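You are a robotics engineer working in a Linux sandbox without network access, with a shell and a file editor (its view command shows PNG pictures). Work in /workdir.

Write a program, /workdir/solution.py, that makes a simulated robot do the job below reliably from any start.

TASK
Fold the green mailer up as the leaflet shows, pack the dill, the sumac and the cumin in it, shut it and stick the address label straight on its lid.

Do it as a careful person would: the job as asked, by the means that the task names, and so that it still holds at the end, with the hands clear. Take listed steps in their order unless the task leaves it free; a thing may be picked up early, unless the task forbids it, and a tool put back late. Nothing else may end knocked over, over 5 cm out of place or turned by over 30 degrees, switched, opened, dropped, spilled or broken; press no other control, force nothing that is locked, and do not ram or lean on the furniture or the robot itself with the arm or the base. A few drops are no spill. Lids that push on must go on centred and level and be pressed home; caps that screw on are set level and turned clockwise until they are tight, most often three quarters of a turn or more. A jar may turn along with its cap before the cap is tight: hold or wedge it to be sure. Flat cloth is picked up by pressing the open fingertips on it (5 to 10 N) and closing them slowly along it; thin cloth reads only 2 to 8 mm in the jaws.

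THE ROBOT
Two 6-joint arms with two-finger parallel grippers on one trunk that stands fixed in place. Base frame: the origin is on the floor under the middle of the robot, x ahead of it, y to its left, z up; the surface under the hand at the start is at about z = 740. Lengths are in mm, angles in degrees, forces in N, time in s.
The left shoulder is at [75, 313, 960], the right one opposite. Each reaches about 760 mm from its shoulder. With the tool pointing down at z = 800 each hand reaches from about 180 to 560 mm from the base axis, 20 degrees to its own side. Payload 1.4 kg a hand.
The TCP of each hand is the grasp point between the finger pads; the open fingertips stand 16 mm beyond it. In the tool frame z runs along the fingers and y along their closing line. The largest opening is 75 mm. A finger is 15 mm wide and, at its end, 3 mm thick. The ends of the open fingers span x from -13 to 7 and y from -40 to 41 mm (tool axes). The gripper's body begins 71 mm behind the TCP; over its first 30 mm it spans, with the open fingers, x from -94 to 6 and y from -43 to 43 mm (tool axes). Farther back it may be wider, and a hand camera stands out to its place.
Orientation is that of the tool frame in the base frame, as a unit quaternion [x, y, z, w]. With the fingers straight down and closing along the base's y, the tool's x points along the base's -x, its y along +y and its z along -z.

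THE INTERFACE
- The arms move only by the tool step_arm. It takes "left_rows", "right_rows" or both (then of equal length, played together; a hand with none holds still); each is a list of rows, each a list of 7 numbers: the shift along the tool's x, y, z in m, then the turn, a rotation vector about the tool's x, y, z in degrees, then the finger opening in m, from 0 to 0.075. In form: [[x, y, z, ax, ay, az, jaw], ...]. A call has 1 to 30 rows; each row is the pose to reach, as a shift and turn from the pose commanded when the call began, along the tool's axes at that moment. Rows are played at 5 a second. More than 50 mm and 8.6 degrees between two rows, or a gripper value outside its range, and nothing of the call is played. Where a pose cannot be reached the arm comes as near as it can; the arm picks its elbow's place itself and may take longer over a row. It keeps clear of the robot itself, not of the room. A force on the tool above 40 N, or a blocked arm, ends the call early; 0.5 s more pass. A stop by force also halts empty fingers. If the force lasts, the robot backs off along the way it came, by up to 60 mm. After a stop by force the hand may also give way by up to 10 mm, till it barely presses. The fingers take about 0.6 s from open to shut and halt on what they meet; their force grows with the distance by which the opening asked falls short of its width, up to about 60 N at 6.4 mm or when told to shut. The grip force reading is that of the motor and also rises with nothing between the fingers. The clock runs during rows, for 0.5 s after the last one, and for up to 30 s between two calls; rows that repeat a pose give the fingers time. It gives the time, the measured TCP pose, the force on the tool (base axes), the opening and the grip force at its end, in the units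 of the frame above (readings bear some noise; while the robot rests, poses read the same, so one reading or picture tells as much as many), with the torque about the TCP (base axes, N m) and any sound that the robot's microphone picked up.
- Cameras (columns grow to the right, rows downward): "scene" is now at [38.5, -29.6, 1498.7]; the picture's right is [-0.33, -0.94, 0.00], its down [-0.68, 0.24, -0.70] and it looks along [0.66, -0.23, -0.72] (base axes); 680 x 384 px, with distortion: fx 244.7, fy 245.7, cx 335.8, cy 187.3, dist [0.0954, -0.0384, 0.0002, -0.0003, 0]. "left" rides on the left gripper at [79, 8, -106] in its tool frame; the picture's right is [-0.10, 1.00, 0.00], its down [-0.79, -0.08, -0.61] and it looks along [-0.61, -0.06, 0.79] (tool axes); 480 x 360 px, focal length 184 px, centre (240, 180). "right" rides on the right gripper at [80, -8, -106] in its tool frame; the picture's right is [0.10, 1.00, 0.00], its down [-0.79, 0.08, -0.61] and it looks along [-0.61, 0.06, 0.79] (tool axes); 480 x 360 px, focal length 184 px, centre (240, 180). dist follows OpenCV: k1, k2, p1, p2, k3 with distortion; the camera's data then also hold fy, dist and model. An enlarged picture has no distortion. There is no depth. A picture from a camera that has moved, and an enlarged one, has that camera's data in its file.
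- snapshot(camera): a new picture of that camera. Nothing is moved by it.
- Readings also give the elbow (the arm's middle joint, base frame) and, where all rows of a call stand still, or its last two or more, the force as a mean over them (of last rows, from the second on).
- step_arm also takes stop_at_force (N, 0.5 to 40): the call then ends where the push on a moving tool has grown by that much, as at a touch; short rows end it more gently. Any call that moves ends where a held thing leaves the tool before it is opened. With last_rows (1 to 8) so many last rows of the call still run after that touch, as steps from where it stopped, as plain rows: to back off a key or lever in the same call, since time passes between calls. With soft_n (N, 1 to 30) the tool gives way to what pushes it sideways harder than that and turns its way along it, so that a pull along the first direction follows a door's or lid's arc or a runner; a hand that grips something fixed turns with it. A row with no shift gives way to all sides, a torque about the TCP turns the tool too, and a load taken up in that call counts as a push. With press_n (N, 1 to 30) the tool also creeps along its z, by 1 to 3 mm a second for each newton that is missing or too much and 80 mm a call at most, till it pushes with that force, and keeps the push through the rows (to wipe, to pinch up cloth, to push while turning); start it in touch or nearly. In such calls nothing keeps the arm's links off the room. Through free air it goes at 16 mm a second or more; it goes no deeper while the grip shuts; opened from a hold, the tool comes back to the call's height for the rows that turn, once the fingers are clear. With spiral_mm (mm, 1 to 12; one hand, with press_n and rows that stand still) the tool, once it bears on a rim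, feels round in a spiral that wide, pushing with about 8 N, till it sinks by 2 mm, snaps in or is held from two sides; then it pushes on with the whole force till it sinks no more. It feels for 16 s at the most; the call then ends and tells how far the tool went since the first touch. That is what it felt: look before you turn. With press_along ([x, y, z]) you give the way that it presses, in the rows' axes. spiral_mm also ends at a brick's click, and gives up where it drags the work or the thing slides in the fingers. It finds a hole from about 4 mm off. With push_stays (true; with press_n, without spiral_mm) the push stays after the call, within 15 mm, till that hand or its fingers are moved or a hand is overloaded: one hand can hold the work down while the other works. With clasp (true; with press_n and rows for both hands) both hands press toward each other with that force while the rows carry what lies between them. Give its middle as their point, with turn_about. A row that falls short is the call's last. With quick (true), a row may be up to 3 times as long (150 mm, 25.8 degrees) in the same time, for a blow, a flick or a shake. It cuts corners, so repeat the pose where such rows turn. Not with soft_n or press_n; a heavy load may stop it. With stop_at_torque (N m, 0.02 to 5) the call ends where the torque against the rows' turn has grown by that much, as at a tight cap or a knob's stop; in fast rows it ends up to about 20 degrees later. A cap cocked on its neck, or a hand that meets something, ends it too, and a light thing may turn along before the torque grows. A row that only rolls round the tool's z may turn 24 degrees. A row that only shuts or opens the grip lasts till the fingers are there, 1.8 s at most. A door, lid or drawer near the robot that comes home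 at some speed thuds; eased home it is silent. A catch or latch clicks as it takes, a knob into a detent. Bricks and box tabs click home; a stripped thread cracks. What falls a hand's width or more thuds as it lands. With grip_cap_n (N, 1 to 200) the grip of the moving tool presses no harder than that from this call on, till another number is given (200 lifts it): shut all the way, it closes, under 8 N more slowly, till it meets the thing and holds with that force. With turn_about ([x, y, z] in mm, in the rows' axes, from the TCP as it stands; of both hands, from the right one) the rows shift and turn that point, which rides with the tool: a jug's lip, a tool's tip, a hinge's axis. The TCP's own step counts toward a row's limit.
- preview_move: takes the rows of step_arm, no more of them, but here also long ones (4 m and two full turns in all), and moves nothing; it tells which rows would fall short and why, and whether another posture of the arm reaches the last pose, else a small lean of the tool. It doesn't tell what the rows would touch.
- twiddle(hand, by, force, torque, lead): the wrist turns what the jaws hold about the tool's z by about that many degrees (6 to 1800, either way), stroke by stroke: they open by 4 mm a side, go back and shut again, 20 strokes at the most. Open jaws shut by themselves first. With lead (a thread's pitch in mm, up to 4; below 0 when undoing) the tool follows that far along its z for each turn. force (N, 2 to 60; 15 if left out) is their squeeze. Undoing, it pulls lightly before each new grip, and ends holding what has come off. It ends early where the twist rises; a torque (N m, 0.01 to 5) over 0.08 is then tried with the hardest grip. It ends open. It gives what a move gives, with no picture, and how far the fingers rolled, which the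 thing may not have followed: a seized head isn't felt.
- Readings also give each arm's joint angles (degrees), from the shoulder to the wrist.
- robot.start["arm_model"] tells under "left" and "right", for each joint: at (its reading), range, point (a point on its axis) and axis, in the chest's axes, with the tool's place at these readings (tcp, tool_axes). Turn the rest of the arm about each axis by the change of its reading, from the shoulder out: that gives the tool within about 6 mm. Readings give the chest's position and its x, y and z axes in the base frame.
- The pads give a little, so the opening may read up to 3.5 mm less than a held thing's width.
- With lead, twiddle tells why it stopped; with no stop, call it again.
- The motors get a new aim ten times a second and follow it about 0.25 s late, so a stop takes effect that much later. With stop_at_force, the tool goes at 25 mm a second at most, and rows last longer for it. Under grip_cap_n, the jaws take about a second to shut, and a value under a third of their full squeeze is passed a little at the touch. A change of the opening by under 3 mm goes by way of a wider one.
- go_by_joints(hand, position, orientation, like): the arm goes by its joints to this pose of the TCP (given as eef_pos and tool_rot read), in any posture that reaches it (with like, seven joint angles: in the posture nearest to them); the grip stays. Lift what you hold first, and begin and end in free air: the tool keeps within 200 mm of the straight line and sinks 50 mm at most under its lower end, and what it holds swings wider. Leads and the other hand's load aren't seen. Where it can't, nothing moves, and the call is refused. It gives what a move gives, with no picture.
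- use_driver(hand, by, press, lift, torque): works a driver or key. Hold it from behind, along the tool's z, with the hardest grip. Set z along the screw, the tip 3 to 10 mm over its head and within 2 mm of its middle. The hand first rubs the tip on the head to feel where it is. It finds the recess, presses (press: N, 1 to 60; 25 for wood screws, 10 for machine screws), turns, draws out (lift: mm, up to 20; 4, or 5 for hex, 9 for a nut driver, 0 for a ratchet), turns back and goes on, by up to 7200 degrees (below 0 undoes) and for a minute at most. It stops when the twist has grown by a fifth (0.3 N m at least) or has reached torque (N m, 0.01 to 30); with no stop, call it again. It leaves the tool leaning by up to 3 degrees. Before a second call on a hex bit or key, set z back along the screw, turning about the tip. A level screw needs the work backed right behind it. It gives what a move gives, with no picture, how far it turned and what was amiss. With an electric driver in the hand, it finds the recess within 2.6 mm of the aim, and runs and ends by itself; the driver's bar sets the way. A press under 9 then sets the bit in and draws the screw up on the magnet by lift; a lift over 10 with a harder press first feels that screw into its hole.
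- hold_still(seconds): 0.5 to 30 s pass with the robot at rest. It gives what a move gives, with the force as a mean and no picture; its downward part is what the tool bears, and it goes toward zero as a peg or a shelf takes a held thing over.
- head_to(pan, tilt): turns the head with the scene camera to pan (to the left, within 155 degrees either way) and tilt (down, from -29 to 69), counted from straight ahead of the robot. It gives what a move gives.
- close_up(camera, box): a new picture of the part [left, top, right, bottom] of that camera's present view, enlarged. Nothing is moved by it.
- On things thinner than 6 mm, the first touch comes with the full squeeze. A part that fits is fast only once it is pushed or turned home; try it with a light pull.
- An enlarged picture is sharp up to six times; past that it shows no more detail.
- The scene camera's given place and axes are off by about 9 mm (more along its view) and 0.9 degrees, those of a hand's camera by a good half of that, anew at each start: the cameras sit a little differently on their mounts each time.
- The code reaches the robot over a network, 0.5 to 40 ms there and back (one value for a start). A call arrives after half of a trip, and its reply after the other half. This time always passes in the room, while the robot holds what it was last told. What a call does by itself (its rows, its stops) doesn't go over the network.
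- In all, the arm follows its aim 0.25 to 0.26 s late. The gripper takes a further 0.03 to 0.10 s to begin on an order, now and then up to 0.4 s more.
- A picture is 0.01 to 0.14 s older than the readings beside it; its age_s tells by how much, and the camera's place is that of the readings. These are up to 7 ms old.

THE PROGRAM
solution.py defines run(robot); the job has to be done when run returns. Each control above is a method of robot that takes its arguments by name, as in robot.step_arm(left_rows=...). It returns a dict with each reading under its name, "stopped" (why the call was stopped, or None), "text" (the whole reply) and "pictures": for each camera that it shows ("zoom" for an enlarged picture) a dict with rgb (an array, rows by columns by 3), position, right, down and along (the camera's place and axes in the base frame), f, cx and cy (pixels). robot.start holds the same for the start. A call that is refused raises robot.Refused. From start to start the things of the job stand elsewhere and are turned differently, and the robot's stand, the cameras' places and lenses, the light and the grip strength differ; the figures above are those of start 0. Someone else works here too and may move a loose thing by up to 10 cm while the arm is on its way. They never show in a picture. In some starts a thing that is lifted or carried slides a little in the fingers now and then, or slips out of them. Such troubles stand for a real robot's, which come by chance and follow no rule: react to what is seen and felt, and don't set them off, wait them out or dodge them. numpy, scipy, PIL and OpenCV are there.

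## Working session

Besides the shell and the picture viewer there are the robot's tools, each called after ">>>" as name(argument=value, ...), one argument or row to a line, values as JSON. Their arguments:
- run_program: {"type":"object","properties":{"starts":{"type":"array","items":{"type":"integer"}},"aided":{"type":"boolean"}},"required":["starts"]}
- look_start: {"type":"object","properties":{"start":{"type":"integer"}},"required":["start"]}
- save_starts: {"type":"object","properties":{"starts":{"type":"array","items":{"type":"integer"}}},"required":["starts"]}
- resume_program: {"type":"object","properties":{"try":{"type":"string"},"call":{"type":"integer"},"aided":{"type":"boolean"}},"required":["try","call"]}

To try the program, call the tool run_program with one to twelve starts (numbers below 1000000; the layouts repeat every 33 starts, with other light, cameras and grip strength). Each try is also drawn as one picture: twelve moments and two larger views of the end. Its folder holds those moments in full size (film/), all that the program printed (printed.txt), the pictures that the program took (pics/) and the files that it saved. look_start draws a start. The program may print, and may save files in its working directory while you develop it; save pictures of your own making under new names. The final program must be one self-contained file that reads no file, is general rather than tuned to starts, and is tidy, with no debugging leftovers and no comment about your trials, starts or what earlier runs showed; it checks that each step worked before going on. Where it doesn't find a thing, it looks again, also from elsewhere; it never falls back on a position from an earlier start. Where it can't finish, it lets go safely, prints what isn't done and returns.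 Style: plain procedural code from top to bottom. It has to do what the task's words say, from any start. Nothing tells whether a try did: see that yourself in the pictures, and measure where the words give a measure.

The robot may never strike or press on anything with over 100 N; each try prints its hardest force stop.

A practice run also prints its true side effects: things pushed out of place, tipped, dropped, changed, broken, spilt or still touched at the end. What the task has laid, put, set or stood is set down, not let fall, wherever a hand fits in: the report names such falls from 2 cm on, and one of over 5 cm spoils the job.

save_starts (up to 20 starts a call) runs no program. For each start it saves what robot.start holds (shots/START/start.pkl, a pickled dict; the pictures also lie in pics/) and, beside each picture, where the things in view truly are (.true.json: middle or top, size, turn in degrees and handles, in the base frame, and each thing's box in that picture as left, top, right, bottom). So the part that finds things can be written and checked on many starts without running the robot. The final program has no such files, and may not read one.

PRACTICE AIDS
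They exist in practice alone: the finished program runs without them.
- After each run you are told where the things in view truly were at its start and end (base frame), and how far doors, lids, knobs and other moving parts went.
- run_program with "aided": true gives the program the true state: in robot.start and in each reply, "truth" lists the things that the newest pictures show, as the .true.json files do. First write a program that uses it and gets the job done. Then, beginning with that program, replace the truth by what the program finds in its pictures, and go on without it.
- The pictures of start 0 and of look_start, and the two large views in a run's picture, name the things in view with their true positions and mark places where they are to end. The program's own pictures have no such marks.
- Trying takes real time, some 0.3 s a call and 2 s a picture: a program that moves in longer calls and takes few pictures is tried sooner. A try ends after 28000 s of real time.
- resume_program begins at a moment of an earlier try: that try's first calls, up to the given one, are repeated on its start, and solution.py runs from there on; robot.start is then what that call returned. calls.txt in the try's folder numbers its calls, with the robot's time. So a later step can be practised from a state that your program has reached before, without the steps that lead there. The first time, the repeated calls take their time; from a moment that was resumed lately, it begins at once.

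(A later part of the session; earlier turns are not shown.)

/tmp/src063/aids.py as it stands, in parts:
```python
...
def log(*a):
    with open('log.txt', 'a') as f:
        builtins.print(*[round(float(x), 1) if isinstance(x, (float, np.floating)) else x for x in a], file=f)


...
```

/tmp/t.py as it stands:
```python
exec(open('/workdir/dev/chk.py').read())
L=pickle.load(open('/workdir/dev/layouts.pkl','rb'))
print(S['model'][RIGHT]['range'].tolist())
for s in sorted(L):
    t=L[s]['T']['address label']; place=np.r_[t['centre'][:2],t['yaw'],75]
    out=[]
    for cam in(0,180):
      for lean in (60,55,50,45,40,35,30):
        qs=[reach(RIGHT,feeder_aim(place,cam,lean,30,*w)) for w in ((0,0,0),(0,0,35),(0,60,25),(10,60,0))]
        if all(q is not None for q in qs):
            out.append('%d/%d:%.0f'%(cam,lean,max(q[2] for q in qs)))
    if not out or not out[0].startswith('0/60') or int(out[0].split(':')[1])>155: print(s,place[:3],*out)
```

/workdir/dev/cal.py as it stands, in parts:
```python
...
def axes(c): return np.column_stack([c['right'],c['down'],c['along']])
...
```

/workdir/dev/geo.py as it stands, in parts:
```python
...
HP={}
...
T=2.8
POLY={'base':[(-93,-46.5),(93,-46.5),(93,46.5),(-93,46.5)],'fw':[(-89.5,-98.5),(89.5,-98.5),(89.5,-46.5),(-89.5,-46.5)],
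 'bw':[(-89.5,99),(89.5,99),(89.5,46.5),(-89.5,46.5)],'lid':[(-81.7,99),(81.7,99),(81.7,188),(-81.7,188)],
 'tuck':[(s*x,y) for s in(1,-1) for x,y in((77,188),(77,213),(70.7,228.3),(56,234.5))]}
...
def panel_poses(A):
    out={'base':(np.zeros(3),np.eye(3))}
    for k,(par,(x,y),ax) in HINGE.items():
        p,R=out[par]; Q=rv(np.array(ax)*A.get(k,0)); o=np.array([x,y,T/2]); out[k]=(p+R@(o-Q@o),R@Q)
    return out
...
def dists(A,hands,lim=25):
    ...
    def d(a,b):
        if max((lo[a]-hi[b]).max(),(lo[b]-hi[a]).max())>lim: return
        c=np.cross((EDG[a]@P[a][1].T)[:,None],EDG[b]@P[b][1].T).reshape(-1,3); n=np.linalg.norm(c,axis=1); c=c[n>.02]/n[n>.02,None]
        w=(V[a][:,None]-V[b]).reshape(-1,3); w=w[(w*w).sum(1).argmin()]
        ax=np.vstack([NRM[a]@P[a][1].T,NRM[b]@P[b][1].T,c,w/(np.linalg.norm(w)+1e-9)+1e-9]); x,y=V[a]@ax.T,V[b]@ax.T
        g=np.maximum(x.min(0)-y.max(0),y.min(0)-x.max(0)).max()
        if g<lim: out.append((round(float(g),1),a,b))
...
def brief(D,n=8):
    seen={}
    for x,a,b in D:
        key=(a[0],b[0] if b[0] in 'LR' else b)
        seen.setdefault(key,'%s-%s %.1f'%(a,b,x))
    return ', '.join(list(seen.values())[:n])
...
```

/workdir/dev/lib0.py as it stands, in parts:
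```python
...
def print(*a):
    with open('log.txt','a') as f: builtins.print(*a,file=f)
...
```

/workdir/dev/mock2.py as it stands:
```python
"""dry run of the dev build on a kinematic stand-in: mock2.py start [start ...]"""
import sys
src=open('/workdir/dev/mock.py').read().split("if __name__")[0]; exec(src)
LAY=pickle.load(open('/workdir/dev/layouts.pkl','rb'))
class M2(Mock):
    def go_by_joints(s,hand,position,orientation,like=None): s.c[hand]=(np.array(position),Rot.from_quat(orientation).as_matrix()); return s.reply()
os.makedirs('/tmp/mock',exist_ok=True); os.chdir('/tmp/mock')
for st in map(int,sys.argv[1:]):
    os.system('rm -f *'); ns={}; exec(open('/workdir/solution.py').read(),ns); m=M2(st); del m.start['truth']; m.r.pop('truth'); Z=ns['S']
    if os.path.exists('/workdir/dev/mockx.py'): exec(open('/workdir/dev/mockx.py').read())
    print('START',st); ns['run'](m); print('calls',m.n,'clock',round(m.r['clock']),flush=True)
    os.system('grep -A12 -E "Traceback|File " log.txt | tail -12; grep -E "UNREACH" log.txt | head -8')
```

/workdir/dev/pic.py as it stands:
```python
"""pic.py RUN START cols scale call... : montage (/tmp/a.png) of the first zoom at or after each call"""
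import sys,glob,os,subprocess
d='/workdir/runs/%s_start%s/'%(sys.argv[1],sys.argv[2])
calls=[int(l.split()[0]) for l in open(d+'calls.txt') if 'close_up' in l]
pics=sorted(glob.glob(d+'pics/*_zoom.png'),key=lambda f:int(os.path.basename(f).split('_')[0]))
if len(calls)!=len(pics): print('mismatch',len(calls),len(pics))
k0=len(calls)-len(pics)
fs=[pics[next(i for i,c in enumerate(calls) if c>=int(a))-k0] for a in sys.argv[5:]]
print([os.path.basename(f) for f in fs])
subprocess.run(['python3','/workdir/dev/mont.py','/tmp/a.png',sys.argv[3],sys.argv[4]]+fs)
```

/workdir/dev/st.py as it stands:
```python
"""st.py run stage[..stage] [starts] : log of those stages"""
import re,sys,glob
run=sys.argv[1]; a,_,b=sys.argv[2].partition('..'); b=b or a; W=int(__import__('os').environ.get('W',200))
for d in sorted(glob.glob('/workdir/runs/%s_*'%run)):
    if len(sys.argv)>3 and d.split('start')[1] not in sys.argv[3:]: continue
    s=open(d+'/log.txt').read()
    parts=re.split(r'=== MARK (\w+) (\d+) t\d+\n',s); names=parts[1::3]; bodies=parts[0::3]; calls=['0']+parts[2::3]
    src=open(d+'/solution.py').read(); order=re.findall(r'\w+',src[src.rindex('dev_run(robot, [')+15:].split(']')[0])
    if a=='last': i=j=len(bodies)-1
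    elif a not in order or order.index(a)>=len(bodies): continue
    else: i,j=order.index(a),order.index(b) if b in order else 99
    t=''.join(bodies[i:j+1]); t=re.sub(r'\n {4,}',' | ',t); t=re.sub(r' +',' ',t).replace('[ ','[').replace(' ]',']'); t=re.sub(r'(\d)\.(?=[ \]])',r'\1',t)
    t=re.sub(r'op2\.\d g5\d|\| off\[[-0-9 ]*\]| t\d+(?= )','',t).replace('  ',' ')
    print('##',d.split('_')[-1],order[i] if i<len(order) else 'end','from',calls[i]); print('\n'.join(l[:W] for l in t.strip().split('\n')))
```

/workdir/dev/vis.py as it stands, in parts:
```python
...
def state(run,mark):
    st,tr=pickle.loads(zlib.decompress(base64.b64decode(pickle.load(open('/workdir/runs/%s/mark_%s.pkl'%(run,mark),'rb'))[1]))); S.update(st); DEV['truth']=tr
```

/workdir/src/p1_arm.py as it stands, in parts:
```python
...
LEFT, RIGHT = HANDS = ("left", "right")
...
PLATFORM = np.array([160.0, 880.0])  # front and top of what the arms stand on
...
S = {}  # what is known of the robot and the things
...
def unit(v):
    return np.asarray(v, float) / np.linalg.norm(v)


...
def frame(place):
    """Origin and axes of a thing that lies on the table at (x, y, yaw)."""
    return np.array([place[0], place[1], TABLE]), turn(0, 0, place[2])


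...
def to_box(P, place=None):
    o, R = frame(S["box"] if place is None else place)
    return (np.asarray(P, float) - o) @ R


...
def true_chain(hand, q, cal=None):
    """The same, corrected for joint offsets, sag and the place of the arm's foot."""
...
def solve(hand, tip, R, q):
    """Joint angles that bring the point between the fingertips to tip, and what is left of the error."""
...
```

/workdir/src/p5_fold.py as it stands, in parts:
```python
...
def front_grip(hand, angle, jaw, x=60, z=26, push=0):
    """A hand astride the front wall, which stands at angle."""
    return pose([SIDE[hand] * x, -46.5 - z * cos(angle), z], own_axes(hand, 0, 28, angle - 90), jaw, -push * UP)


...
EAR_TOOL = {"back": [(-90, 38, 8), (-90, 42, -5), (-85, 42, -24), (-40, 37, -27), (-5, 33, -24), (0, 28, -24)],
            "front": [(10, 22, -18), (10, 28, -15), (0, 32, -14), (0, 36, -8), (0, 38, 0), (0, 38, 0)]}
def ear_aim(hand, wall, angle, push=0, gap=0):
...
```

View /tmp/a.png

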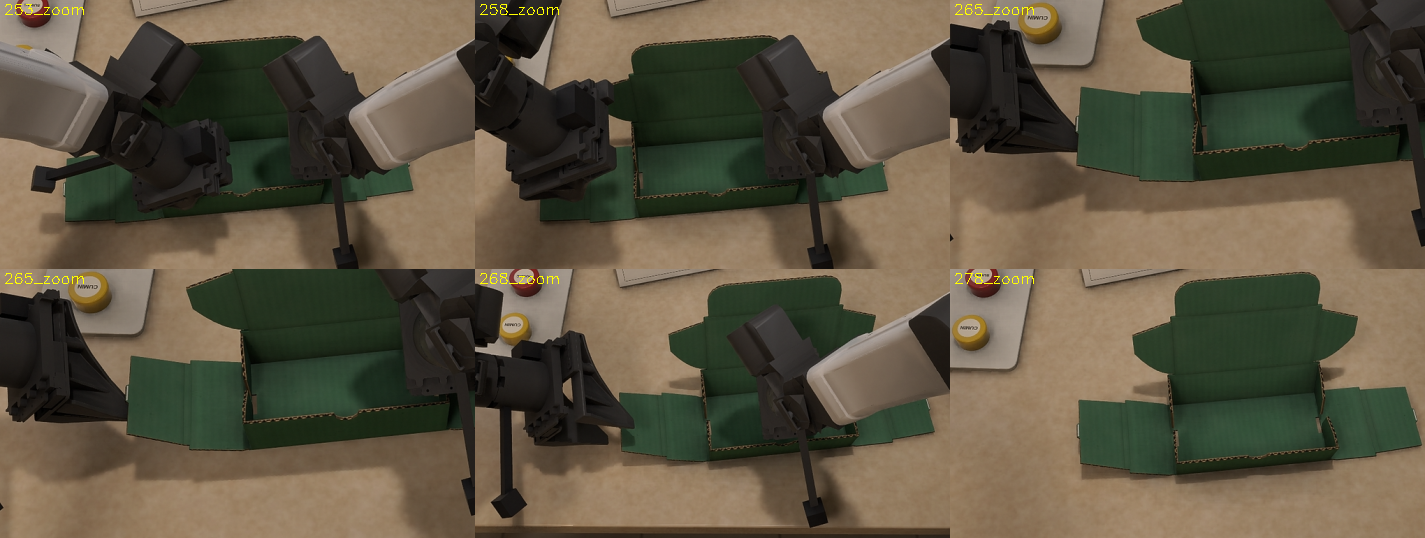

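```bash
cd /workdir; python3 dev/pic.py 064 75 2 1 143 146 149 153; cat dev/geo.py | head -60; cat src/p4_ready.py | head -40
```

```text
['172_zoom.png', '176_zoom.png', '179_zoom.png', '182_zoom.png']
"""offline geometry: hands, blank, distances, drawing (box frame)"""
import numpy as np, cv2
from scipy.spatial import ConvexHull
from scipy.spatial.transform import Rotation as Rot
def rv(x): return Rot.from_rotvec(np.radians(x)).as_matrix()
def boxv(x,y,z): return np.array([(a,b,c) for a in x for b in y for c in z],float)
def sect(secs,s): return np.array([(x,s*y,z) for z,x0,t in secs for x in(x0,5) for y in(0,t)],float)
def cyl(r,z0,z1,x=0): return np.array([(x+r*np.cos(a),r*np.sin(a),z) for a in np.arange(12)*np.pi/6 for z in(z0,z1)])
HP={}
for s,n in((1,'p'),(-1,'m')):
    HP['tip'+n]=sect([(16,-7,3),(-10,-30,6)],s); HP['fin'+n]=sect([(-10,-30,6),(-30,-48,13),(-65,-90,22),(-71,-90,22)],s)
HP['body']=boxv((-94,6),(-43,43),(-101,-71)); HP['motor']=cyl(30,-185,-101,-44)
HP['conn']=boxv((-98,-70),(-16,16),(-135,-101))
HP['cam']=boxv((-16,16),(-16,16),(-16,16))@rv([0,-38,0]).T+[88,0,-118]; HP['stalk']=boxv((-20,85),(-14,14),(-135,-119))
T=2.8
POLY={'base':[(-93,-46.5),(93,-46.5),(93,46.5),(-93,46.5)],'fw':[(-89.5,-98.5),(89.5,-98.5),(89.5,-46.5),(-89.5,-46.5)],
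 'bw':[(-89.5,99),(89.5,99),(89.5,46.5),(-89.5,46.5)],'lid':[(-81.7,99),(81.7,99),(81.7,188),(-81.7,188)],
 'tuck':[(s*x,y) for s in(1,-1) for x,y in((77,188),(77,213),(70.7,228.3),(56,234.5))]}
HINGE={'fw':('base',(0,-46.5),(-1,0,0)),'bw':('base',(0,46.5),(1,0,0)),'lid':('bw',(0,99),(1,0,0)),'tuck':('lid',(0,188),(1,0,0))}
for s,n in((1,'r'),(-1,'l')):
    for k,par,x,pl in(('fe','fw',89.5,[(89.5,-96.5),(106,-96),(131,-81),(131,-49),(89.5,-49)]),('be','bw',89.5,[(89.5,96.5),(106,96.5),(131,81),(131,49),(89.5,49)]),
        ('ow','base',93,[(93,-47.7),(145.7,-47.7),(145.7,47.7),(93,47.7)]),('wt',n+'ow',145.7,[(145.7,-43.5),(152.8,-43.2),(152.8,43.2),(145.7,43.5)]),
        ('iw',n+'wt',152.8,[(152.8,-43.2),(202.5,-40.5),(202.5,40.5),(152.8,43.2)]),('wg','lid',81.7,[(81.7,181),(125,166),(125,139),(112,119),(100,108),(81.7,101.5)])):
        POLY[n+k]=[(s*a,b) for a,b in pl]; HINGE[n+k]=(par,(s*x,0),(0,-s,0))
BP={k:np.array([(x,y,z) for x,y in v for z in(0,T)],float) for k,v in POLY.items()}
def panel_poses(A):
    out={'base':(np.zeros(3),np.eye(3))}
    for k,(par,(x,y),ax) in HINGE.items():
        p,R=out[par]; Q=rv(np.array(ax)*A.get(k,0)); o=np.array([x,y,T/2]); out[k]=(p+R@(o-Q@o),R@Q)
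    return out
def on(A,k,P):
    p,R=panel_poses(A)[k]; return p+R@np.array(P,float)
PARTS={**{'L'+k:v for k,v in HP.items()},**{'R'+k:v for k,v in HP.items()},**BP}
FACES={}
for k,v in PARTS.items():
    H=ConvexHull(v); f={}
    for s,e in zip(H.simplices,H.equations): f.setdefault(tuple(e.round(3)),set()).update(s)
    FACES[k]=[]
    for e,s in f.items():
        s=list(s); P=v[s]; c=P.mean(0); a=(P[0]-c)/np.linalg.norm(P[0]-c); b=np.cross(e[:3],a)
        FACES[k].append((np.array(e[:3]),P[np.argsort(np.arctan2((P-c)@b,(P-c)@a))]))
NRM={k:np.array([n for n,_ in f]) for k,f in FACES.items()}; EDG={}
for k,f in FACES.items():
    e=np.vstack([P-np.roll(P,1,0) for _,P in f]); e/=np.linalg.norm(e,axis=1)[:,None]; keep=[]
    for x in e:
        if all(abs(x@y)<0.995 for y in keep): keep.append(x)
    EDG[k]=np.array(keep)
def poses(A,hands):
    """hands: {'L':(tip,R,jaw)} tip = tool point (0,0,16) in the box frame"""
    out=dict(panel_poses(A)) if A is not None else {}
    for h,(t,R,j) in hands.items():
        p=np.array(t,float)-16*R[:,2]
        for k in HP: out[h+k]=(p+R[:,1]*j/2*({'p':1,'m':-1}[k[-1]] if k[:3] in('tip','fin') else 0),R)
    return out
def dists(A,hands,lim=25):
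    P=poses(A,hands)
    V={k:p+PARTS[k]@R.T for k,(p,R) in P.items()}; lo={k:v.min(0) for k,v in V.items()}; hi={k:v.max(0) for k,v in V.items()}; out=[]
    def d(a,b):
        if max((lo[a]-hi[b]).max(),(lo[b]-hi[a]).max())>lim: return
        c=np.cross((EDG[a]@P[a][1].T)[:,None],EDG[b]@P[b][1].T).reshape(-1,3); n=np.linalg.norm(c,axis=1); c=c[n>.02]/n[n>.02,None]


# ---------------------------------------------------------------- getting ready

SQUARE = turn(0, 0, -90)
SURVEY = [(0, 10, 0, 60, 30, 120), (-45, 20, -10, 40, -10, 90), (-90, 0, -15, 0, 0, 70), (-130, 15, -10, -50, 0, 80),
          (-90, 45, 0, 30, 10, 90), (-90, 55, -10, -40, 60, 90), (-45, 0, -30, 0, 40, 80), (0, 0, -35, 40, 20, 80),
          (0, 35, 0, 120, 40, 80), (20, 20, -20, 100, 120, 70), (50, 15, 0, 60, 80, 80), (0, 0, 15, 40, -40, 70)]


def own_axes(hand, camera, lean_out=0, lean_y=0):
    """Tool axes in the box frame, given as for the right hand and mirrored for the left."""
    return grip_axes(camera if hand == RIGHT else 180 - camera, SIDE[hand] * lean_out, lean_y)


def parked(hand, jaw=75):
    return np.array([230, -SIDE[hand] * 460, 965.0]), SQUARE @ own_axes(hand, -40), jaw, np.zeros(3)


def aside(hand):
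    """Another place to wait, which frees the head's view of what the parked hand hides."""
    return (np.array([290, -SIDE[hand] * 130, 1000.0]), *parked(hand)[1:])


def is_parked(hand):
    return np.linalg.norm(S["aim"][hand][0] - parked(hand)[0]) < 10


def wake_up(robot):
    start = robot.start
    S.clear()
    S.update(robot=robot, reply=start, clicks=0, carrying=False, box=np.array([400, 0, -90.0]), fold=dict.fromkeys(NAMES, 0),
             rolled=set(), locked=set(), packed=set(), adrift=set(), label="feeder",
             model={}, cal={}, mount={}, sent={}, aim={}, q={}, lead={}, bias={})
    for hand in HANDS:
        S["model"][hand] = arm_model(start, hand)
        S["cal"][hand] = USUAL
        (p, R), cam = reading(hand), start["pictures"][hand]
        S["mount"][hand] = R.T @ (cam["position"] - p), R.T @ axes_of(cam)
        take_over(hand, 75)
```

View /tmp/a.png

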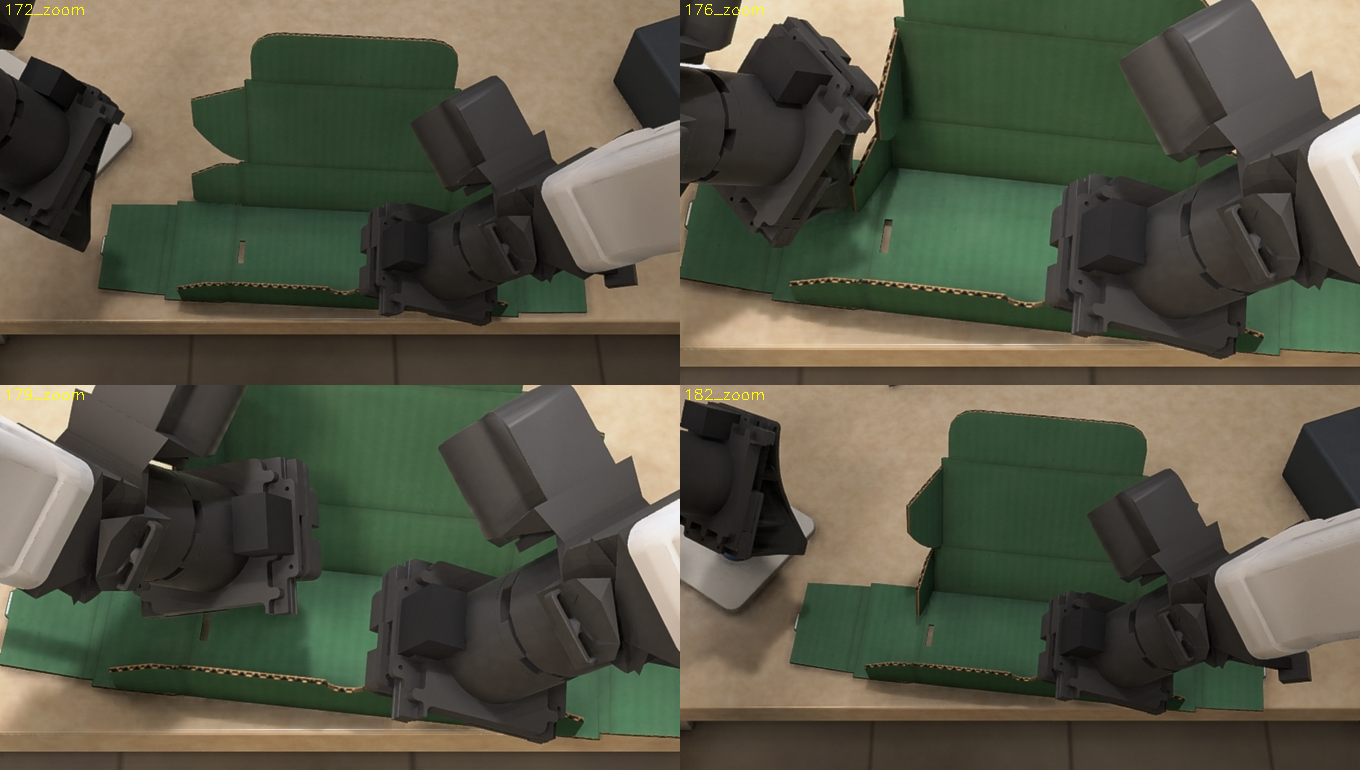

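```bash
cd /workdir; sed -n 60,100p dev/geo.py; cat dev/vis.py; grep -h "lwg\|rwg" runs/06[234]*/log.txt | grep -v "^{" | head -0; for r in runs/06[234]*; do awk '/MARK crease_back/{f=1} /MARK pack/{f=0} f' $r/log.txt | grep -v "^{" | grep -o "[lr]wg=[-0-9]*" | tr '\n' ' '; echo $r; done | grep wg
```

```text
        c=np.cross((EDG[a]@P[a][1].T)[:,None],EDG[b]@P[b][1].T).reshape(-1,3); n=np.linalg.norm(c,axis=1); c=c[n>.02]/n[n>.02,None]
        w=(V[a][:,None]-V[b]).reshape(-1,3); w=w[(w*w).sum(1).argmin()]
        ax=np.vstack([NRM[a]@P[a][1].T,NRM[b]@P[b][1].T,c,w/(np.linalg.norm(w)+1e-9)+1e-9]); x,y=V[a]@ax.T,V[b]@ax.T
        g=np.maximum(x.min(0)-y.max(0),y.min(0)-x.max(0)).max()
        if g<lim: out.append((round(float(g),1),a,b))
    for h in hands:
        for k in HP:
            if A is not None:
                for b in BP: d(h+k,b)
            z=(P[h+k][0]+PARTS[h+k]@P[h+k][1].T)[:,2].min()
            if z<lim: out.append((round(float(z),1),h+k,'table'))
    if len(hands)==2:
        for a in HP:
            for b in HP: d('L'+a,'R'+b)
    return sorted(out)
def brief(D,n=8):
    seen={}
    for x,a,b in D:
        key=(a[0],b[0] if b[0] in 'LR' else b)
        seen.setdefault(key,'%s-%s %.1f'%(a,b,x))
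    return ', '.join(list(seen.values())[:n])
def draw(A,hands,az=-60,el=30,sc=1.3,c=(0,20,50),size=(520,440),txt=''):
    P=poses(A,hands); W,H=size
    f=np.array([np.cos(np.radians(el))*np.cos(np.radians(az)),np.cos(np.radians(el))*np.sin(np.radians(az)),np.sin(np.radians(el))])
    r=np.array([-np.sin(np.radians(az)),np.cos(np.radians(az)),0]); u=np.cross(f,r)
    im=np.full((H,W,3),225,np.uint8); Z=np.full((H,W),-1e9); yy,xx=np.mgrid[:H,:W]
    for k,(p,R) in P.items():
        col=np.array((200,110,70) if k[0]=='L' else (70,90,210) if k[0]=='R' else (90,170,90))
        for n,F in FACES[k]:
            n=R@n
            if n@f<=1e-3: continue
            Q=p+F@R.T-c; uv=np.c_[W/2+sc*Q@r,H/2-sc*Q@u]; m=np.zeros((H,W),np.uint8)
            pts=(uv*16).astype(np.int32); cv2.fillConvexPoly(m,pts,1,shift=4); cv2.polylines(m,[pts],True,2,shift=4); i=m>0
            z=np.clip((Q[0]@n-(n@r)*(xx[i]-W/2)/sc+(n@u)*(yy[i]-H/2)/sc)/(n@f),(Q@f).min(),(Q@f).max())
            ok=z>Z[i]; a,b=yy[i][ok],xx[i][ok]; Z[a,b]=z[ok]
            im[a,b]=(col*(0.65+0.35*(n@np.array([.3,-.4,.86])))*np.where(m[a,b]==2,.5,1)[:,None]).clip(0,255)
    cv2.putText(im,txt,(4,14),0,.45,(0,0,0),1); return im
def sheet(ims,cols=3,fn='/tmp/g.png'):
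    ims=ims+[ims[0]*0]*(-len(ims)%cols); cv2.imwrite(fn,np.vstack([np.hstack(ims[i:i+cols]) for i in range(0,len(ims),cols)]))
exec(open('/workdir/dev/chk.py').read())
import json
from PIL import Image
def load(f):
    c={k:(np.array(v) if isinstance(v,list) else v) for k,v in json.load(open(f[:-4]+'.json')).items()}; c['rgb']=np.array(Image.open(f).convert('RGB')); return c
def state(run,mark):
    st,tr=pickle.loads(zlib.decompress(base64.b64decode(pickle.load(open('/workdir/runs/%s/mark_%s.pkl'%(run,mark),'rb'))[1]))); S.update(st); DEV['truth']=tr
lwg=79 lwg=58 lwg=48 runs/062_start0
lwg=33 lwg=35 runs/063_start33
rwg=29 rwg=27 runs/063_start36
lwg=4 lwg=48 lwg=25 lwg=91 lwg=88 lwg=48 runs/063_start46
rwg=32 rwg=29 runs/063_start51
lwg=20 lwg=31 lwg=17 lwg=48 lwg=40 lwg=22 lwg=50 lwg=34 runs/063_start62
lwg=84 lwg=58 lwg=81 lwg=71 lwg=78 lwg=76 runs/064_start75
```

```bash
cd /workdir; for r in 062_start0 063_start33 063_start36 063_start46 063_start51 063_start62; do echo "## $r"; awk '/MARK crease_back/{f=1} /MARK pack/{f=0} f' runs/$r/log.txt | grep -v "^{" | grep -B1 "[lr]wg=\|MARK" | grep -v "^--" | grep -A0 -B1 "wg=" | grep -v "^--" | cut -c1-170 | head -6; done
cat > /tmp/earclr.py <<'EOF'
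exec(open('/workdir/dev/vis.py').read())
import geo
state('064_start75','crease_back')
def boxaim(a):
    B=frame(S['box'])[1]; return to_box(a[0]),B.T@a[1],a[2]
for back in (79,73):
  S['fold']['back']=back
  print('back',back)
  for ang in (-5,10,25,40,55,70,86,100,120,140,158):
    a=ear_aim(LEFT,'back',ang,gap=20 if ang<0 else 0)
    D=geo.dists({'bw':back,'fw':80,'lbe':ang,'lid':1},{'L':boxaim(a)},40)
    print(ang,geo.brief([d for d in D if d[2] not in('lbe','table','base')],5))
EOF
cd dev && python3 /tmp/earclr.py 2>&1 | tail -30 || true; cd ..; PYTHONPATH=dev python3 /tmp/earclr.py
```

```text
## 062_start0
#197 t341 half L[-100 24 26] e[-1 -1 1] F[-2 3 -2]
      lbe=66 lwg=79 box[376 11 -91] off[4 -4 -2]
#200 t347 peak L[-65 39 22] e[-1 1 2] F[-2 -1 2] R[66 -64 31] e[-2 11 5] F[1 0 11] r[3 0 0] op2.6 g60
      bw=72 lbe=158 lwg=58 lid=1 off[4 -5 -2]
#204 t352 let L[-179 25 106] e[0 1 2] F[0 0 -2]
      lbe=90 lwg=48 off[0 -5 -1]
## 063_start33
#359 t539 top L[-85 -14 55] e[1 -2 -2] F[1 -1 19]
      rbe=92 lwt=95 liw=84 lwg=33 off[6 7 -3]
#379 t563 top L[-83 -12 55] e[3 0 -2] F[0 1 17]
      lwt=95 liw=85 lwg=35 off[4 8 -3]
## 063_start36
#308 t466 set L[54 7 13] e[6 3 2] F[0 0 2] op40.7 g49
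      rwg=29
#318 t481 tin L[-381 74 12] e[0 2 -1] F[1 -1 2] op41.1 g50
      rwg=27
## 063_start46
#146 t244 half L[-99 29 30] e[-1 6 7] F[-12 2 4] r[0 -2 2]
      fw=100 low=-3 rfe=-1 lbe=28 lwg=4 box[411 -9 -98] off[20 -17 -5] z8 tilt16
#149 t250 peak L[-77 63 37] e[-12 28 17] F[-24 -1 19] r[5 0 5] R[101 -75 16] e[41 -23 -10] F[15 -7 32] r[-6 -8 -9] op3.6 g53
      fw=93 lwg=48 box[415 -42 -106] off[53 -11 -13] z4 tilt9
TROUBLE #160 left_ears the mailer was not found
      fw=98 low=-0 bw=96 lwg=25 lid=6 box[410 -28 -98] off[39 -17 -5] z7 tilt15
## 063_start51
#298 t439 set L[53 8 11] e[5 4 1] F[-1 -1 1] op41.1 g51
      rwg=32 off[-1 -2 1]
#310 t455 tin L[-335 78 14] e[0 1 1] F[0 -1 3] op40.8 g53
      rwg=29
## 063_start62
#147 t240 half L[-102 24 27] e[-4 1 5] F[-4 4 -2]
      fw=99 lbe=24 lwg=20 box[390 -42 -96] off[17 -19 -2] z5 tilt15
#150 t246 peak L[-75 56 39] e[-10 21 20] F[-26 -3 22] r[4 -1 4] R[102 -75 15] e[42 -25 -11] F[14 -6 29] r[-6 -9 -8] op3.2 g50
      fw=95 lbe=19 lwg=31 box[391 -75 -105] off[50 -16 -11] z4 tilt11
#177 t292 hold R[61 -51 25] e[2 -1 -1] F[-2 1 0] op2.5 g50
      fw=81 bw=77 lwg=17 lid=1 box[390 -72 -99]
back 79
-5 Lbody-lwg 14.8, Ltipm-bw 24.8, Ltipp-low 25.0, Ltipp-lwt 33.0, Ltipp-liw 38.3
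10 Ltipp-low 11.5, Lbody-lwg 17.6, Ltipp-lwt 25.2, Ltipm-bw 27.0, Ltipp-liw 30.0
25 Ltipp-low 12.3, Lbody-lwg 20.6, Ltipp-lwt 25.9, Ltipm-bw 26.8, Lfinp-liw 30.3
40 Ltipp-low 12.9, Lbody-lwg 19.7, Ltipm-bw 24.9, Ltipp-lwt 27.9, Lfinp-liw 31.4
55 Lfinm-lwg 13.6, Ltipp-low 13.6, Ltipm-bw 20.9, Lfinp-lwt 30.2, Lfinp-liw 33.8
70 Lfinp-lwg 10.1, Ltipp-low 14.4, Ltipm-bw 23.0, Ltipm-lid 32.9, Lfinp-lwt 36.0
86 Ltipp-low 15.4, Ltipp-bw 22.0, Lbody-lwg 22.7, Ltipm-lid 30.8, Lbody-lfe 34.7
100 Ltipm-low 15.6, Ltipp-bw 24.5, Lbody-tuck 28.1, Lbody-lwg 30.1, Lbody-lid 30.2
120 Ltipm-low 15.6, Ltipp-bw 23.4, Lbody-lfe 25.4, Lbody-fw 32.6, Ltipp-lid 34.5
140 Ltipp-bw 18.2, Lbody-lfe 22.6, Ltipm-low 22.6, Lbody-fw 25.4, Lbody-lwg 30.3
158 Ltipp-bw 10.2, Lbody-fw 22.8, Lbody-lwg 22.9, Lbody-lfe 24.1, Ltipp-lid 25.6
back 73
-5 Lbody-lwg 11.5, Ltipp-low 25.9, Ltipp-bw 27.7, Ltipp-lwt 33.5, Ltipp-liw 38.4
10 Ltipp-low 10.9, Lbody-lwg 17.6, Ltipp-lwt 24.7, Ltipm-bw 27.0, Ltipp-liw 29.6
25 Ltipp-low 12.5, Lbody-lwg 21.0, Ltipp-lwt 26.0, Ltipm-bw 26.8, Lfinp-liw 30.5
40 Ltipp-low 13.9, Lfinm-lwg 19.3, Ltipm-bw 24.9, Ltipp-lwt 28.7, Lfinp-liw 32.2
55 Lfinm-lwg 14.3, Ltipp-low 15.2, Ltipm-bw 22.1, Lfinp-lwt 31.6, Lfinp-liw 35.3
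70 Lfinp-lwg 16.2, Ltipp-low 16.5, Ltipm-bw 23.4, Ltipm-lid 35.4, Lfinp-lwt 37.6
86 Ltipp-low 17.9, Ltipp-bw 22.6, Lfinp-lwg 31.0, Ltipp-lid 32.5, Lbody-lfe 37.7
100 Ltipm-low 18.2, Ltipp-bw 25.2, Lbody-lfe 32.3, Ltipp-lid 33.0, Ltipp-lwg 34.7
120 Ltipm-low 17.8, Ltipp-bw 23.2, Lbody-lfe 26.9, Lbody-fw 34.1, Ltipp-lid 36.2
140 Ltipp-bw 17.9, Ltipm-low 23.8, Lbody-lfe 25.1, Lbody-fw 26.5, Ltipp-lid 33.4
158 Ltipp-bw 9.8, Lbody-fw 25.4, Lbody-lfe 26.4, Ltipp-lid 27.7, Ltipm-low 28.1Traceback (most recent call last):
  File "/tmp/earclr.py", line 1, in <module>
    exec(open('/workdir/dev/vis.py').read())
    ~~~~^^^^^^^^^^^^^^^^^^^^^^^^^^^^^^^^^^^^
  File "<string>", line 1, in <module>
  File "<string>", line 4, in <module>
  File "/workdir/dev/geo.py", line 2, in <module>
    import numpy as np, cv2
ModuleNotFoundError: No module named 'cv2'
```

```bash
cd /workdir; cat > dev/clr.py <<'EOF'
"""fast clearances: points on panels vs convex hand parts (plane distances, lower bound)"""
exec(open('/workdir/dev/vis.py').read())
sys.path.insert(0,'/workdir/dev')
import geo
from scipy.spatial import ConvexHull
def dense(poly,step=6):
    P=np.array(poly,float); H=P[ConvexHull(P).vertices]; out=[]
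    for a,b in zip(H,np.roll(H,-1,0)):
        n=max(1,int(np.linalg.norm(b-a)/step)); out+=[a+(b-a)*i/n for i in range(n)]
    eq=ConvexHull(P).equations; g=np.mgrid[-210:210:12,-100:240:12].reshape(2,-1).T; g=g[(g@eq[:,:2].T+eq[:,2]<0).all(1)]
    return np.insert(np.vstack([out,g]),2,1.4,1)
PTS={k:dense(v) for k,v in geo.POLY.items()}
EQ={}
for k,v in geo.HP.items():
    E=np.unique(ConvexHull(v).equations.round(3),axis=0); N=E[:,:3]
    M=[unit(a+b) for i,a in enumerate(N) for b in N[:i] if -.5<a@b<.8]
    N=np.vstack([N,M]); EQ[k]=(N,-(v@N.T).max(0))
def cloud(A,names):
    P=geo.panel_poses(A); return np.vstack([P[n][0]+PTS[n]@P[n][1].T for n in names])
def clear(pts,aim,parts=None,who=False):
    t,R,j=aim; loc=(pts-(t-16*R[:,2]))@R; best=(99,'')
    for k in parts or EQ:
        l=loc-[0,j/2*({'p':1,'m':-1}[k[-1]] if k[:3] in('tip','fin') else 0),0]
        best=min(best,((l@EQ[k][0].T+EQ[k][1]).max(1).min()-1.4,k))
    return best if who else best[0]
def verts(aim):
    t,R,j=aim; p=t-16*R[:,2]
    return np.vstack([p+(v+[0,j/2*({'p':1,'m':-1}[k[-1]] if k[:3] in('tip','fin') else 0),0])@R.T for k,v in geo.HP.items()])
def boxaim(a):
    B=frame(S['box'])[1]; return to_box(a[0]),B.T@a[1],a[2]
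BIG=['finp','finm','body','motor','conn','cam','stalk']
EOF
cat > /tmp/earopt.py <<'EOF'
exec(open('/workdir/dev/clr.py').read())
state('064_start75','crease_back')
S['box']=np.array([400,0,-90.]); S['fold'].update(back=79,front=80)
ANG=(-8,8,22,38,54,62,70,78,86,102,118,134,150,158)
CL={b:cloud({'bw':b,'fw':80,'lid':1},['rwg','lid','tuck']) for b in (74,80,88)}
OTH=cloud({'bw':79,'fw':80},['rfe','fw','row','rwt','riw','bw'])
def score(K,show=False):
    EAR_TOOL['back']=K; S['box']=np.array([400,0,-90.]); c=[]; pen=0
    for ang in ANG:
        a=boxaim(ear_aim(RIGHT,'back',ang,gap=20 if ang<-5 else 0))
        w=[clear(CL[b],a,BIG) for b in CL]
        if ang<10: w[2]+=8
        o=clear(OTH,a,BIG); V=verts(a)
        fd=np.maximum(V[:,0]-225,0); fd=np.minimum(fd,np.maximum(90-V[:,2],0)).max()
        tn=np.minimum(np.maximum(V[:,0]-195,0),np.maximum(45-V[:,2],0)).max()
        ear=clear(cloud({'bw':79,'rbe':ang},['rbe']),a,['finp','finm'])
        c+=[w[0],w[1],w[2]+4,o+4]; pen+=fd*.3+tn*.3+max(0,1.0-ear)*2
        if show: print(ang,np.round(w),round(o),round(fd),round(tn),'ear %.1f'%ear,'inner X',round(V[:,0].min()))
        pen+=max(0,-25-V[:,0].min())*.1
    for hand,box in ((LEFT,(440,-30,-90)),(RIGHT,(440,40,-90)),(LEFT,(372,30,-90)),(RIGHT,(372,-40,-90))):
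        S['box']=np.array(box,float); q=None
        for ang in (-8,22,54,86,118,150):
            aim=ear_aim(hand,'back',ang,gap=20 if ang<-5 else 0)
            if q is None:
                d=aim[0]-S['model'][hand]['point'][0]; q=np.array([np.degrees(np.arctan2(d[1],d[0])),40,90,45,90,0])
            q,miss=solve(hand,aim[0],aim[1],q); pen+=min(miss,30)*.5*(miss>.5)+max(0,q[3]-80)*.3+max(0,abs(q[5])-108)*.3
            if show: print('  ',hand,box,ang,np.round(q),round(miss,1)) if (miss>.5 or q[3]>78 or abs(q[5])>105) else 0
    pen+=np.abs(np.diff(K,2,axis=0)).sum()*.01
    return -5*np.log(np.exp(-np.array(c)/5).sum())-pen
K=np.array(EAR_TOOL['back'],float); best=score(K,True); print(best)
rng=np.random.default_rng(0); import time; t=time.time()
while time.time()-t<200:
    J=K+(rng.random(K.shape)<.2)*rng.normal(0,1,K.shape)*[10,4,4]
    s=score(J)
    if s>best: K,best=J,s
K=np.round(K); print(K.tolist()); print(score(K,True))
EOF
python3 /tmp/earopt.py
```

```text
-8 [11. 19. 41.] 35 0 3 ear 17.1 inner X 111
8 [16. 15. 23.] 29 2 0 ear 1.5 inner X 116
22 [19. 19. 19.] 29 7 0 ear 2.3 inner X 116
38 [20. 19. 17.] 29 1 0 ear 5.3 inner X 114
54 [17. 14. 15.] 27 0 0 ear 8.5 inner X 109
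62 [17.  9. -1.] 27 0 2 ear 8.9 inner X 105
70 [16.  9. -3.] 29 6 10 ear 8.5 inner X 99
78 [22.  9. -4.] 28 13 13 ear 9.8 inner X 87
86 [28. 21.  5.] 29 20 11 ear 10.6 inner X 73
102 [38. 25. 13.] 26 27 5 ear 11.9 inner X 53
118 [43. 34. 20.] 24 21 0 ear 12.6 inner X 42
134 [39. 30. 16.] 22 12 0 ear 13.1 inner X 30
150 [32. 23. 11.] 21 4 0 ear 14.3 inner X 20
158 [29. 21.  8.] 22 1 0 ear 14.4 inner X 17
   left (440, -30, -90) -8 [11. 95. 15. 84. 51. 12.] 74.6
   right (440, 40, -90) -8 [13. 94. 15. 81. 51. 16.] 54.1
-86.96956061285547
[[-83.0, 43.0, 7.0], [-94.0, 40.0, -25.0], [-99.0, 41.0, -26.0], [-100.0, 41.0, -48.0], [-26.0, 21.0, -38.0], [25.0, 14.0, -27.0]]
-8 [16. 17. 36.] 35 0 0 ear 15.3 inner X 111
8 [19. 18. 26.] 27 2 0 ear 1.0 inner X 116
22 [26. 26. 22.] 25 0 0 ear 1.6 inner X 115
38 [26. 27. 24.] 26 0 0 ear 4.6 inner X 113
54 [27. 25. 24.] 29 0 0 ear 8.2 inner X 108
62 [29. 25. 23.] 28 0 0 ear 10.2 inner X 105
70 [34. 27. 22.] 26 0 0 ear 12.1 inner X 101
78 [38. 32. 23.] 25 0 0 ear 14.0 inner X 97
86 [41. 35. 27.] 24 0 0 ear 15.4 inner X 93
102 [37. 31. 19.] 19 0 0 ear 13.0 inner X 72
118 [42. 37. 23.] 15 0 0 ear 11.4 inner X 15
134 [44. 39. 31.] 14 0 0 ear 12.5 inner X 6
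150 [32. 26. 17.] 19 0 0 ear 14.5 inner X -13
158 [28. 24. 15.] 19 0 0 ear 14.8 inner X -16
1.628724114009346
```

```bash
cd /workdir; python3 - <<'EOF'
s=open('/tmp/earopt.py').read()
s=s.replace("def score(","""h=boxaim(front_grip(LEFT,80,3)); rng=np.random.default_rng(1)
HOLD=[]
for k,v in geo.HP.items():
    P=h[0]-16*h[1][:,2]+v@h[1].T; i,j=rng.integers(len(P),size=(2,120)); t=rng.random((120,1)); HOLD+=[P,P[i]*t+P[j]*(1-t)]
HOLD=np.vstack(HOLD)
def score(""")
s=s.replace("pen+=max(0,-25-V[:,0].min())*.1","hd=clear(HOLD,a); pen+=max(0,42-hd)*.4\n        if show: print('      holder',round(hd))")
s=s.replace("    pen+=np.abs(np.diff","    pen+=np.maximum(-38-K[:,2],0).sum()\n    pen+=np.abs(np.diff")
s=s.replace("pen+=min(miss,30)","p,R,points,axes=true_chain(hand,q); mo=points[4]+80*axes[4]*np.sign((points[5]-points[4])@axes[4]); pl=(np.linalg.norm(np.maximum(np.vstack([points[3:],mo,p+R@[88,0,-118]])[:,::2]-PLATFORM,0),axis=1)-[62,62,62,42,36]).min(); pen+=max(0,25-pl)*.3\n            pen+=min(miss,30)")
s=s.replace("or abs(q[5])>105) else 0","or abs(q[5])>105 or pl<25) else 0").replace("round(miss,1))","round(miss,1),round(pl))")
s=s.replace("best=score(K,True); print(best)","print(score(K,True)); K=np.array([[-85,43,4],[-94,40,-22],[-99,41,-28],[-90,41,-38],[-20,33,-30],[0,28,-24.]]); best=score(K)").replace("<200","<260")
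open('/tmp/earopt.py','w').write(s)
EOF
python3 /tmp/earopt.py | paste -sd' ' | sed 's/ holder \([0-9-]*\)/ H\1\n/g' | tr -s ' '
```

```text
-8 [11. 19. 41.] 35 0 3 ear 17.1 inner X 111 H99
 8 [16. 15. 23.] 29 2 0 ear 1.5 inner X 116 H99
 22 [19. 19. 19.] 29 7 0 ear 2.3 inner X 116 H99
 38 [20. 19. 17.] 29 1 0 ear 5.3 inner X 114 H99
 54 [17. 14. 15.] 27 0 0 ear 8.5 inner X 109 H99
 62 [17. 9. -1.] 27 0 2 ear 8.9 inner X 105 H99
 70 [16. 9. -3.] 29 6 10 ear 8.5 inner X 99 H99
 78 [22. 9. -4.] 28 13 13 ear 9.8 inner X 87 H99
 86 [28. 21. 5.] 29 20 11 ear 10.6 inner X 73 H83
 102 [38. 25. 13.] 26 27 5 ear 11.9 inner X 53 H63
 118 [43. 34. 20.] 24 21 0 ear 12.6 inner X 42 H56
 134 [39. 30. 16.] 22 12 0 ear 13.1 inner X 30 H48
 150 [32. 23. 11.] 21 4 0 ear 14.3 inner X 20 H42
 158 [29. 21. 8.] 22 1 0 ear 14.4 inner X 17 H40
 left (440, -30, -90) -8 [11. 95. 15. 84. 51. 12.] 74.6 222 right (440, 40, -90) -8 [13. 94. 15. 81. 51. 16.] 54.1 232 -87.85376727102245 [[-90.0, 41.0, -1.0], [-94.0, 40.0, -26.0], [-96.0, 40.0, -31.0], [-92.0, 48.0, -37.0], [-46.0, 20.0, -37.0], [42.0, 32.0, -21.0]] -8 [12. 12. 29.] 31 0 0 ear 12.5 inner X 112 H99
 8 [21. 19. 26.] 27 1 0 ear 1.0 inner X 116 H99
 22 [26. 26. 22.] 25 0 0 ear 1.7 inner X 115 H99
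 38 [26. 25. 24.] 26 0 0 ear 4.6 inner X 113 H99
 54 [26. 23. 22.] 27 0 0 ear 8.2 inner X 108 H99
 62 [28. 23. 20.] 27 0 0 ear 10.6 inner X 105 H99
 70 [30. 24. 19.] 26 0 0 ear 12.9 inner X 102 H99
 78 [31. 25. 18.] 25 0 0 ear 15.1 inner X 98 H99
 86 [33. 26. 17.] 25 0 0 ear 16.9 inner X 93 H99
 102 [31. 21. 6.] 28 0 0 ear 13.7 inner X 85 H99
 118 [36. 26. 10.] 20 0 0 ear 11.1 inner X 24 H45
 134 [42. 37. 23.] 15 3 0 ear 13.9 inner X 20 H43
 150 [30. 25. 14.] 17 0 0 ear 16.0 inner X 25 H44
 158 [28. 22. 12.] 17 0 0 ear 15.1 inner X 23 H42
 -2.008759341062569
```

```bash
cd /workdir; W=200 python3 dev/st.py 064 right_ears 73 | cut -c1-220 | head -24; cat dev/mk.sh; sed -n 1,200p dev/mock.py | head -120
```

```text
## start73 right_ears from 175
#180 hold L[-58 -53 26] e[1 2 0] F[1 1 12] | box[389 -7 -95]
 #183 TEXT stopped in row 19 (right hand): the force on the tool passed its limit at 47 N (the readings are from after the stop); the commanded pose is now the measured one
 #183 STOPPED stopped in row 19 (right hand): the force on the tool passed its limit at 47 N (the readings are from after the stop); the commanded pose is now the measured one
TROUBLE #183 right_ears stopped in row 19 (right hand): the force on the tool passed its limit at 47 N (the readings are from after the stop); the commanded pose is now the measured one | low=4 box[37
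#200 hold L[-62 -52 25] e[-3 -1 -1] F[2 1 1] | box[382 31 -89]
#204 behind R[118 77 9] e[0 1 1] F[0 5 -2] | fw=80 off[-1 -2 0]
#205 half R[98 23 27] e[0 -2 2] F[1 2 -2] | rbe=82 box[376 30 -89] off[0 -7 0] 
#208 peak L[-62 -57 24] e[-4 -6 -2] F[1 0 4] R[65 38 22] e[1 0 1] F[2 -2 2] | bw=69 rbe=168 off[0 -6 0] 
#212 let R[177 34 107] e[3 0 3] F[-1 0 -1] | rbe=96
#216 behind R[118 -74 11] e[0 0 0] F[-1 2 -1]
#217 half R[98 -19 19] e[-1 -6 -1] F[3 -4 2] | rfe=83 box[385 36 -87] off[-5 8 2] 
#220 peak L[-64 -48 24] e[-6 -2 -2] F[0 0 4] R[65 -31 16] e[-1 -3 -2] F[0 2 -2] | rfe=166 off[-5 7 2] 
#224 let R[182 -31 98] e[-2 0 -2] F[0 -1 -1] | rfe=95
#!/bin/bash
# mk.sh tag starts... : filtered dry run
t=$1; shift
sed "s#/tmp/mock'#/tmp/mock$t'#g" /workdir/dev/mock2.py > /tmp/mock2$t.py
python3 /tmp/mock2$t.py "$@" 2>&1 | grep -v -E "^  --|wrist wrist|put_label_on card|lower_lid card|press_label card|_wing card|^The mailer is" | cut -c1-150 | uniq > /tmp/m$t.txt
"""dry run of ../solution.py on a kinematic stand-in"""
import sys,pickle,json,runpy,os,copy
exec(open('/workdir/dev/off.py').read())
def segd(a,b,c,d):
    t=np.linspace(0,1,12)[:,None]; P=a+t*(b-a); e=d-c; s=np.clip((P-c)@e/(e@e+1e-9),0,1)[:,None]
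    return np.linalg.norm(P-c-s*e,axis=1).min()
def caps(m,q):
    P,Q,p,ax=fk(m,q); w=P+Q@[-44,0,-110]
    return [('upper',p[1],p[2],40),('fore',p[2],p[3],38),('wrist',p[3],p[4],70),('yawm',p[4]-ax[4]*30,p[4]+ax[4]*80*np.sign((p[5]-p[4])@ax[4]),35),('roll',p[5],w,34),('camc',P+Q@[-20,0,-125],P+Q@[88,0,-118],24),('bodyc',P+Q@[-70,0,-90],P+Q@[-20,0,-90],40)]
def armgap(ml,ql,mr,qr):
    return min((segd(a[1],a[2],b[1],b[2])-a[3]-b[3],a[0],b[0]) for a in caps(ml,ql) for b in caps(mr,qr))
def bodygap(m,q):
    out=[]
    for n,a,b,r in caps(m,q)[1:]:
        P=a+np.linspace(0,1,8)[:,None]*(b-a); out.append((np.linalg.norm(np.maximum(np.c_[P[:,0]-160,np.abs(P[:,1])-440,P[:,2]-880],0),axis=1).min()-r,n))
    return min(out)
class Mock:
    class Refused(Exception): pass
    def __init__(s,st):
        s.start=pickle.load(open('/workdir/shots/%d/start.pkl'%st,'rb')); t=json.load(open('/workdir/shots/%d/pics/000_scene.true.json'%st))
        s.start['truth']=t; s.r={k:v for k,v in s.start.items() if k!='pictures'}; s.n=0
        s.m={h:arm_model(s.start,h) for h in HANDS}; s.q={h:np.array(s.start[h+'_joint angles'])[JI] for h in HANDS}
        s.c={h:(np.array(s.start[h+'_eef_pos']),Rot.from_quat(s.start[h+'_tool_rot']).as_matrix()) for h in HANDS}; s.j={h:75 for h in HANDS}
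    def reply(s): return dict(copy.deepcopy(s.r),text='',stopped=None)
    def head_to(s,**k): return s.reply()
    def hold_still(s,seconds): s.r['clock']+=seconds; return s.reply()
    def snapshot(s,camera): return dict(pictures={camera:s.start['pictures'][camera]})
    def close_up(s,camera,box): return dict(pictures={'zoom':s.start['pictures'][camera]})
    def step_arm(s,left_rows=None,right_rows=None,**k):
        s.n+=1; rows={h:r for h,r in zip(HANDS,(left_rows,right_rows)) if r}; c0=dict(s.c); warn={}
        def w(key,v,txt):
            if key not in warn or v<warn[key][0]: warn[key]=(v,txt)
        n=len(list(rows.values())[0]); assert n<=30
        for i in range(n):
            for h,r in rows.items():
                p,R=c0[h]; r=r[i]; p,R=p+R@np.array(r[:3])*1000,R@rv(r[3:6]); assert 0<=r[6]<=0.075,r
                qk=3 if k.get("quick") else 1; assert np.linalg.norm(p-s.c[h][0])<=50*qk and np.linalg.norm(rvec(R.T@s.c[h][1]))<=8.6*qk,('row too long',s.n,i)
                s.c[h]=(p,R); s.j[h]=r[6]*1000; s.q[h],e=ik(s.m[h],p,R,s.q[h])
                if e>1: w(h+'ik',-e,'%s ik %.1f q %s'%(h,e,s.q[h]))
                D=getattr(s,'free',None) and h in s.free and s.card(h,p,R,s.j[h])
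                if D: w(h+'c',D[0],'card %s row %d/%d'%(D,i,n))
                o=s.obst(h,p,R,s.j[h],s.q[h])
                if o[0]<10: w(h+'o',o[0],'OBST %.0f %s %s row %d/%d'%(*o,i,n))
                g=bodygap(s.m[h],s.q[h])
                if g[0]<(-8 if g[1]=='wrist' else 10): w(h+'b',g[0],'%s body %.0f %s row %d'%(h,*g,i))
            g=armgap(s.m['left'],s.q['left'],s.m['right'],s.q['right'])
            if g[0]<(-15 if g[1]==g[2]=='wrist' else 5): w('a',g[0],'arms %.0f %s %s row %d'%(*g,i))
            D=[d for d in dists(None,{h[0].upper():(s.c[h][0]+16*s.c[h][1][:,2]-[0,0,740],s.c[h][1],s.j[h]) for h in HANDS},12) if not(d[2]=='table' and d[1][1:4] in('tip','fin'))]
            if D: w('h',D[0][0],'hands %s row %d'%(D[0],i))
        for v in warn.values(): print('call',s.n,s.cur,v[1])
        for h in rows:
            q=s.q[h]; s.r[h+'_eef_pos']=s.c[h][0].tolist(); s.r[h+'_tool_rot']=Rot.from_matrix(s.c[h][1]).as_quat().tolist(); s.r[h+'_joint angles']=[q[0],q[1],0,*q[2:]]; s.r[h+'_opening']=s.j[h]
        s.r['clock']+=n*.2+.5
        return s.reply()
if __name__=='__main__':
    os.makedirs('/tmp/mock',exist_ok=True); os.chdir('/tmp/mock'); os.system('rm -f *')
    m=Mock(int(sys.argv[1])); runpy.run_path('/workdir/solution.py')['run'](m); print('calls',m.n,'clock',round(m.r['clock']))
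    os.system('grep UNREACH log.txt | head -5')
```

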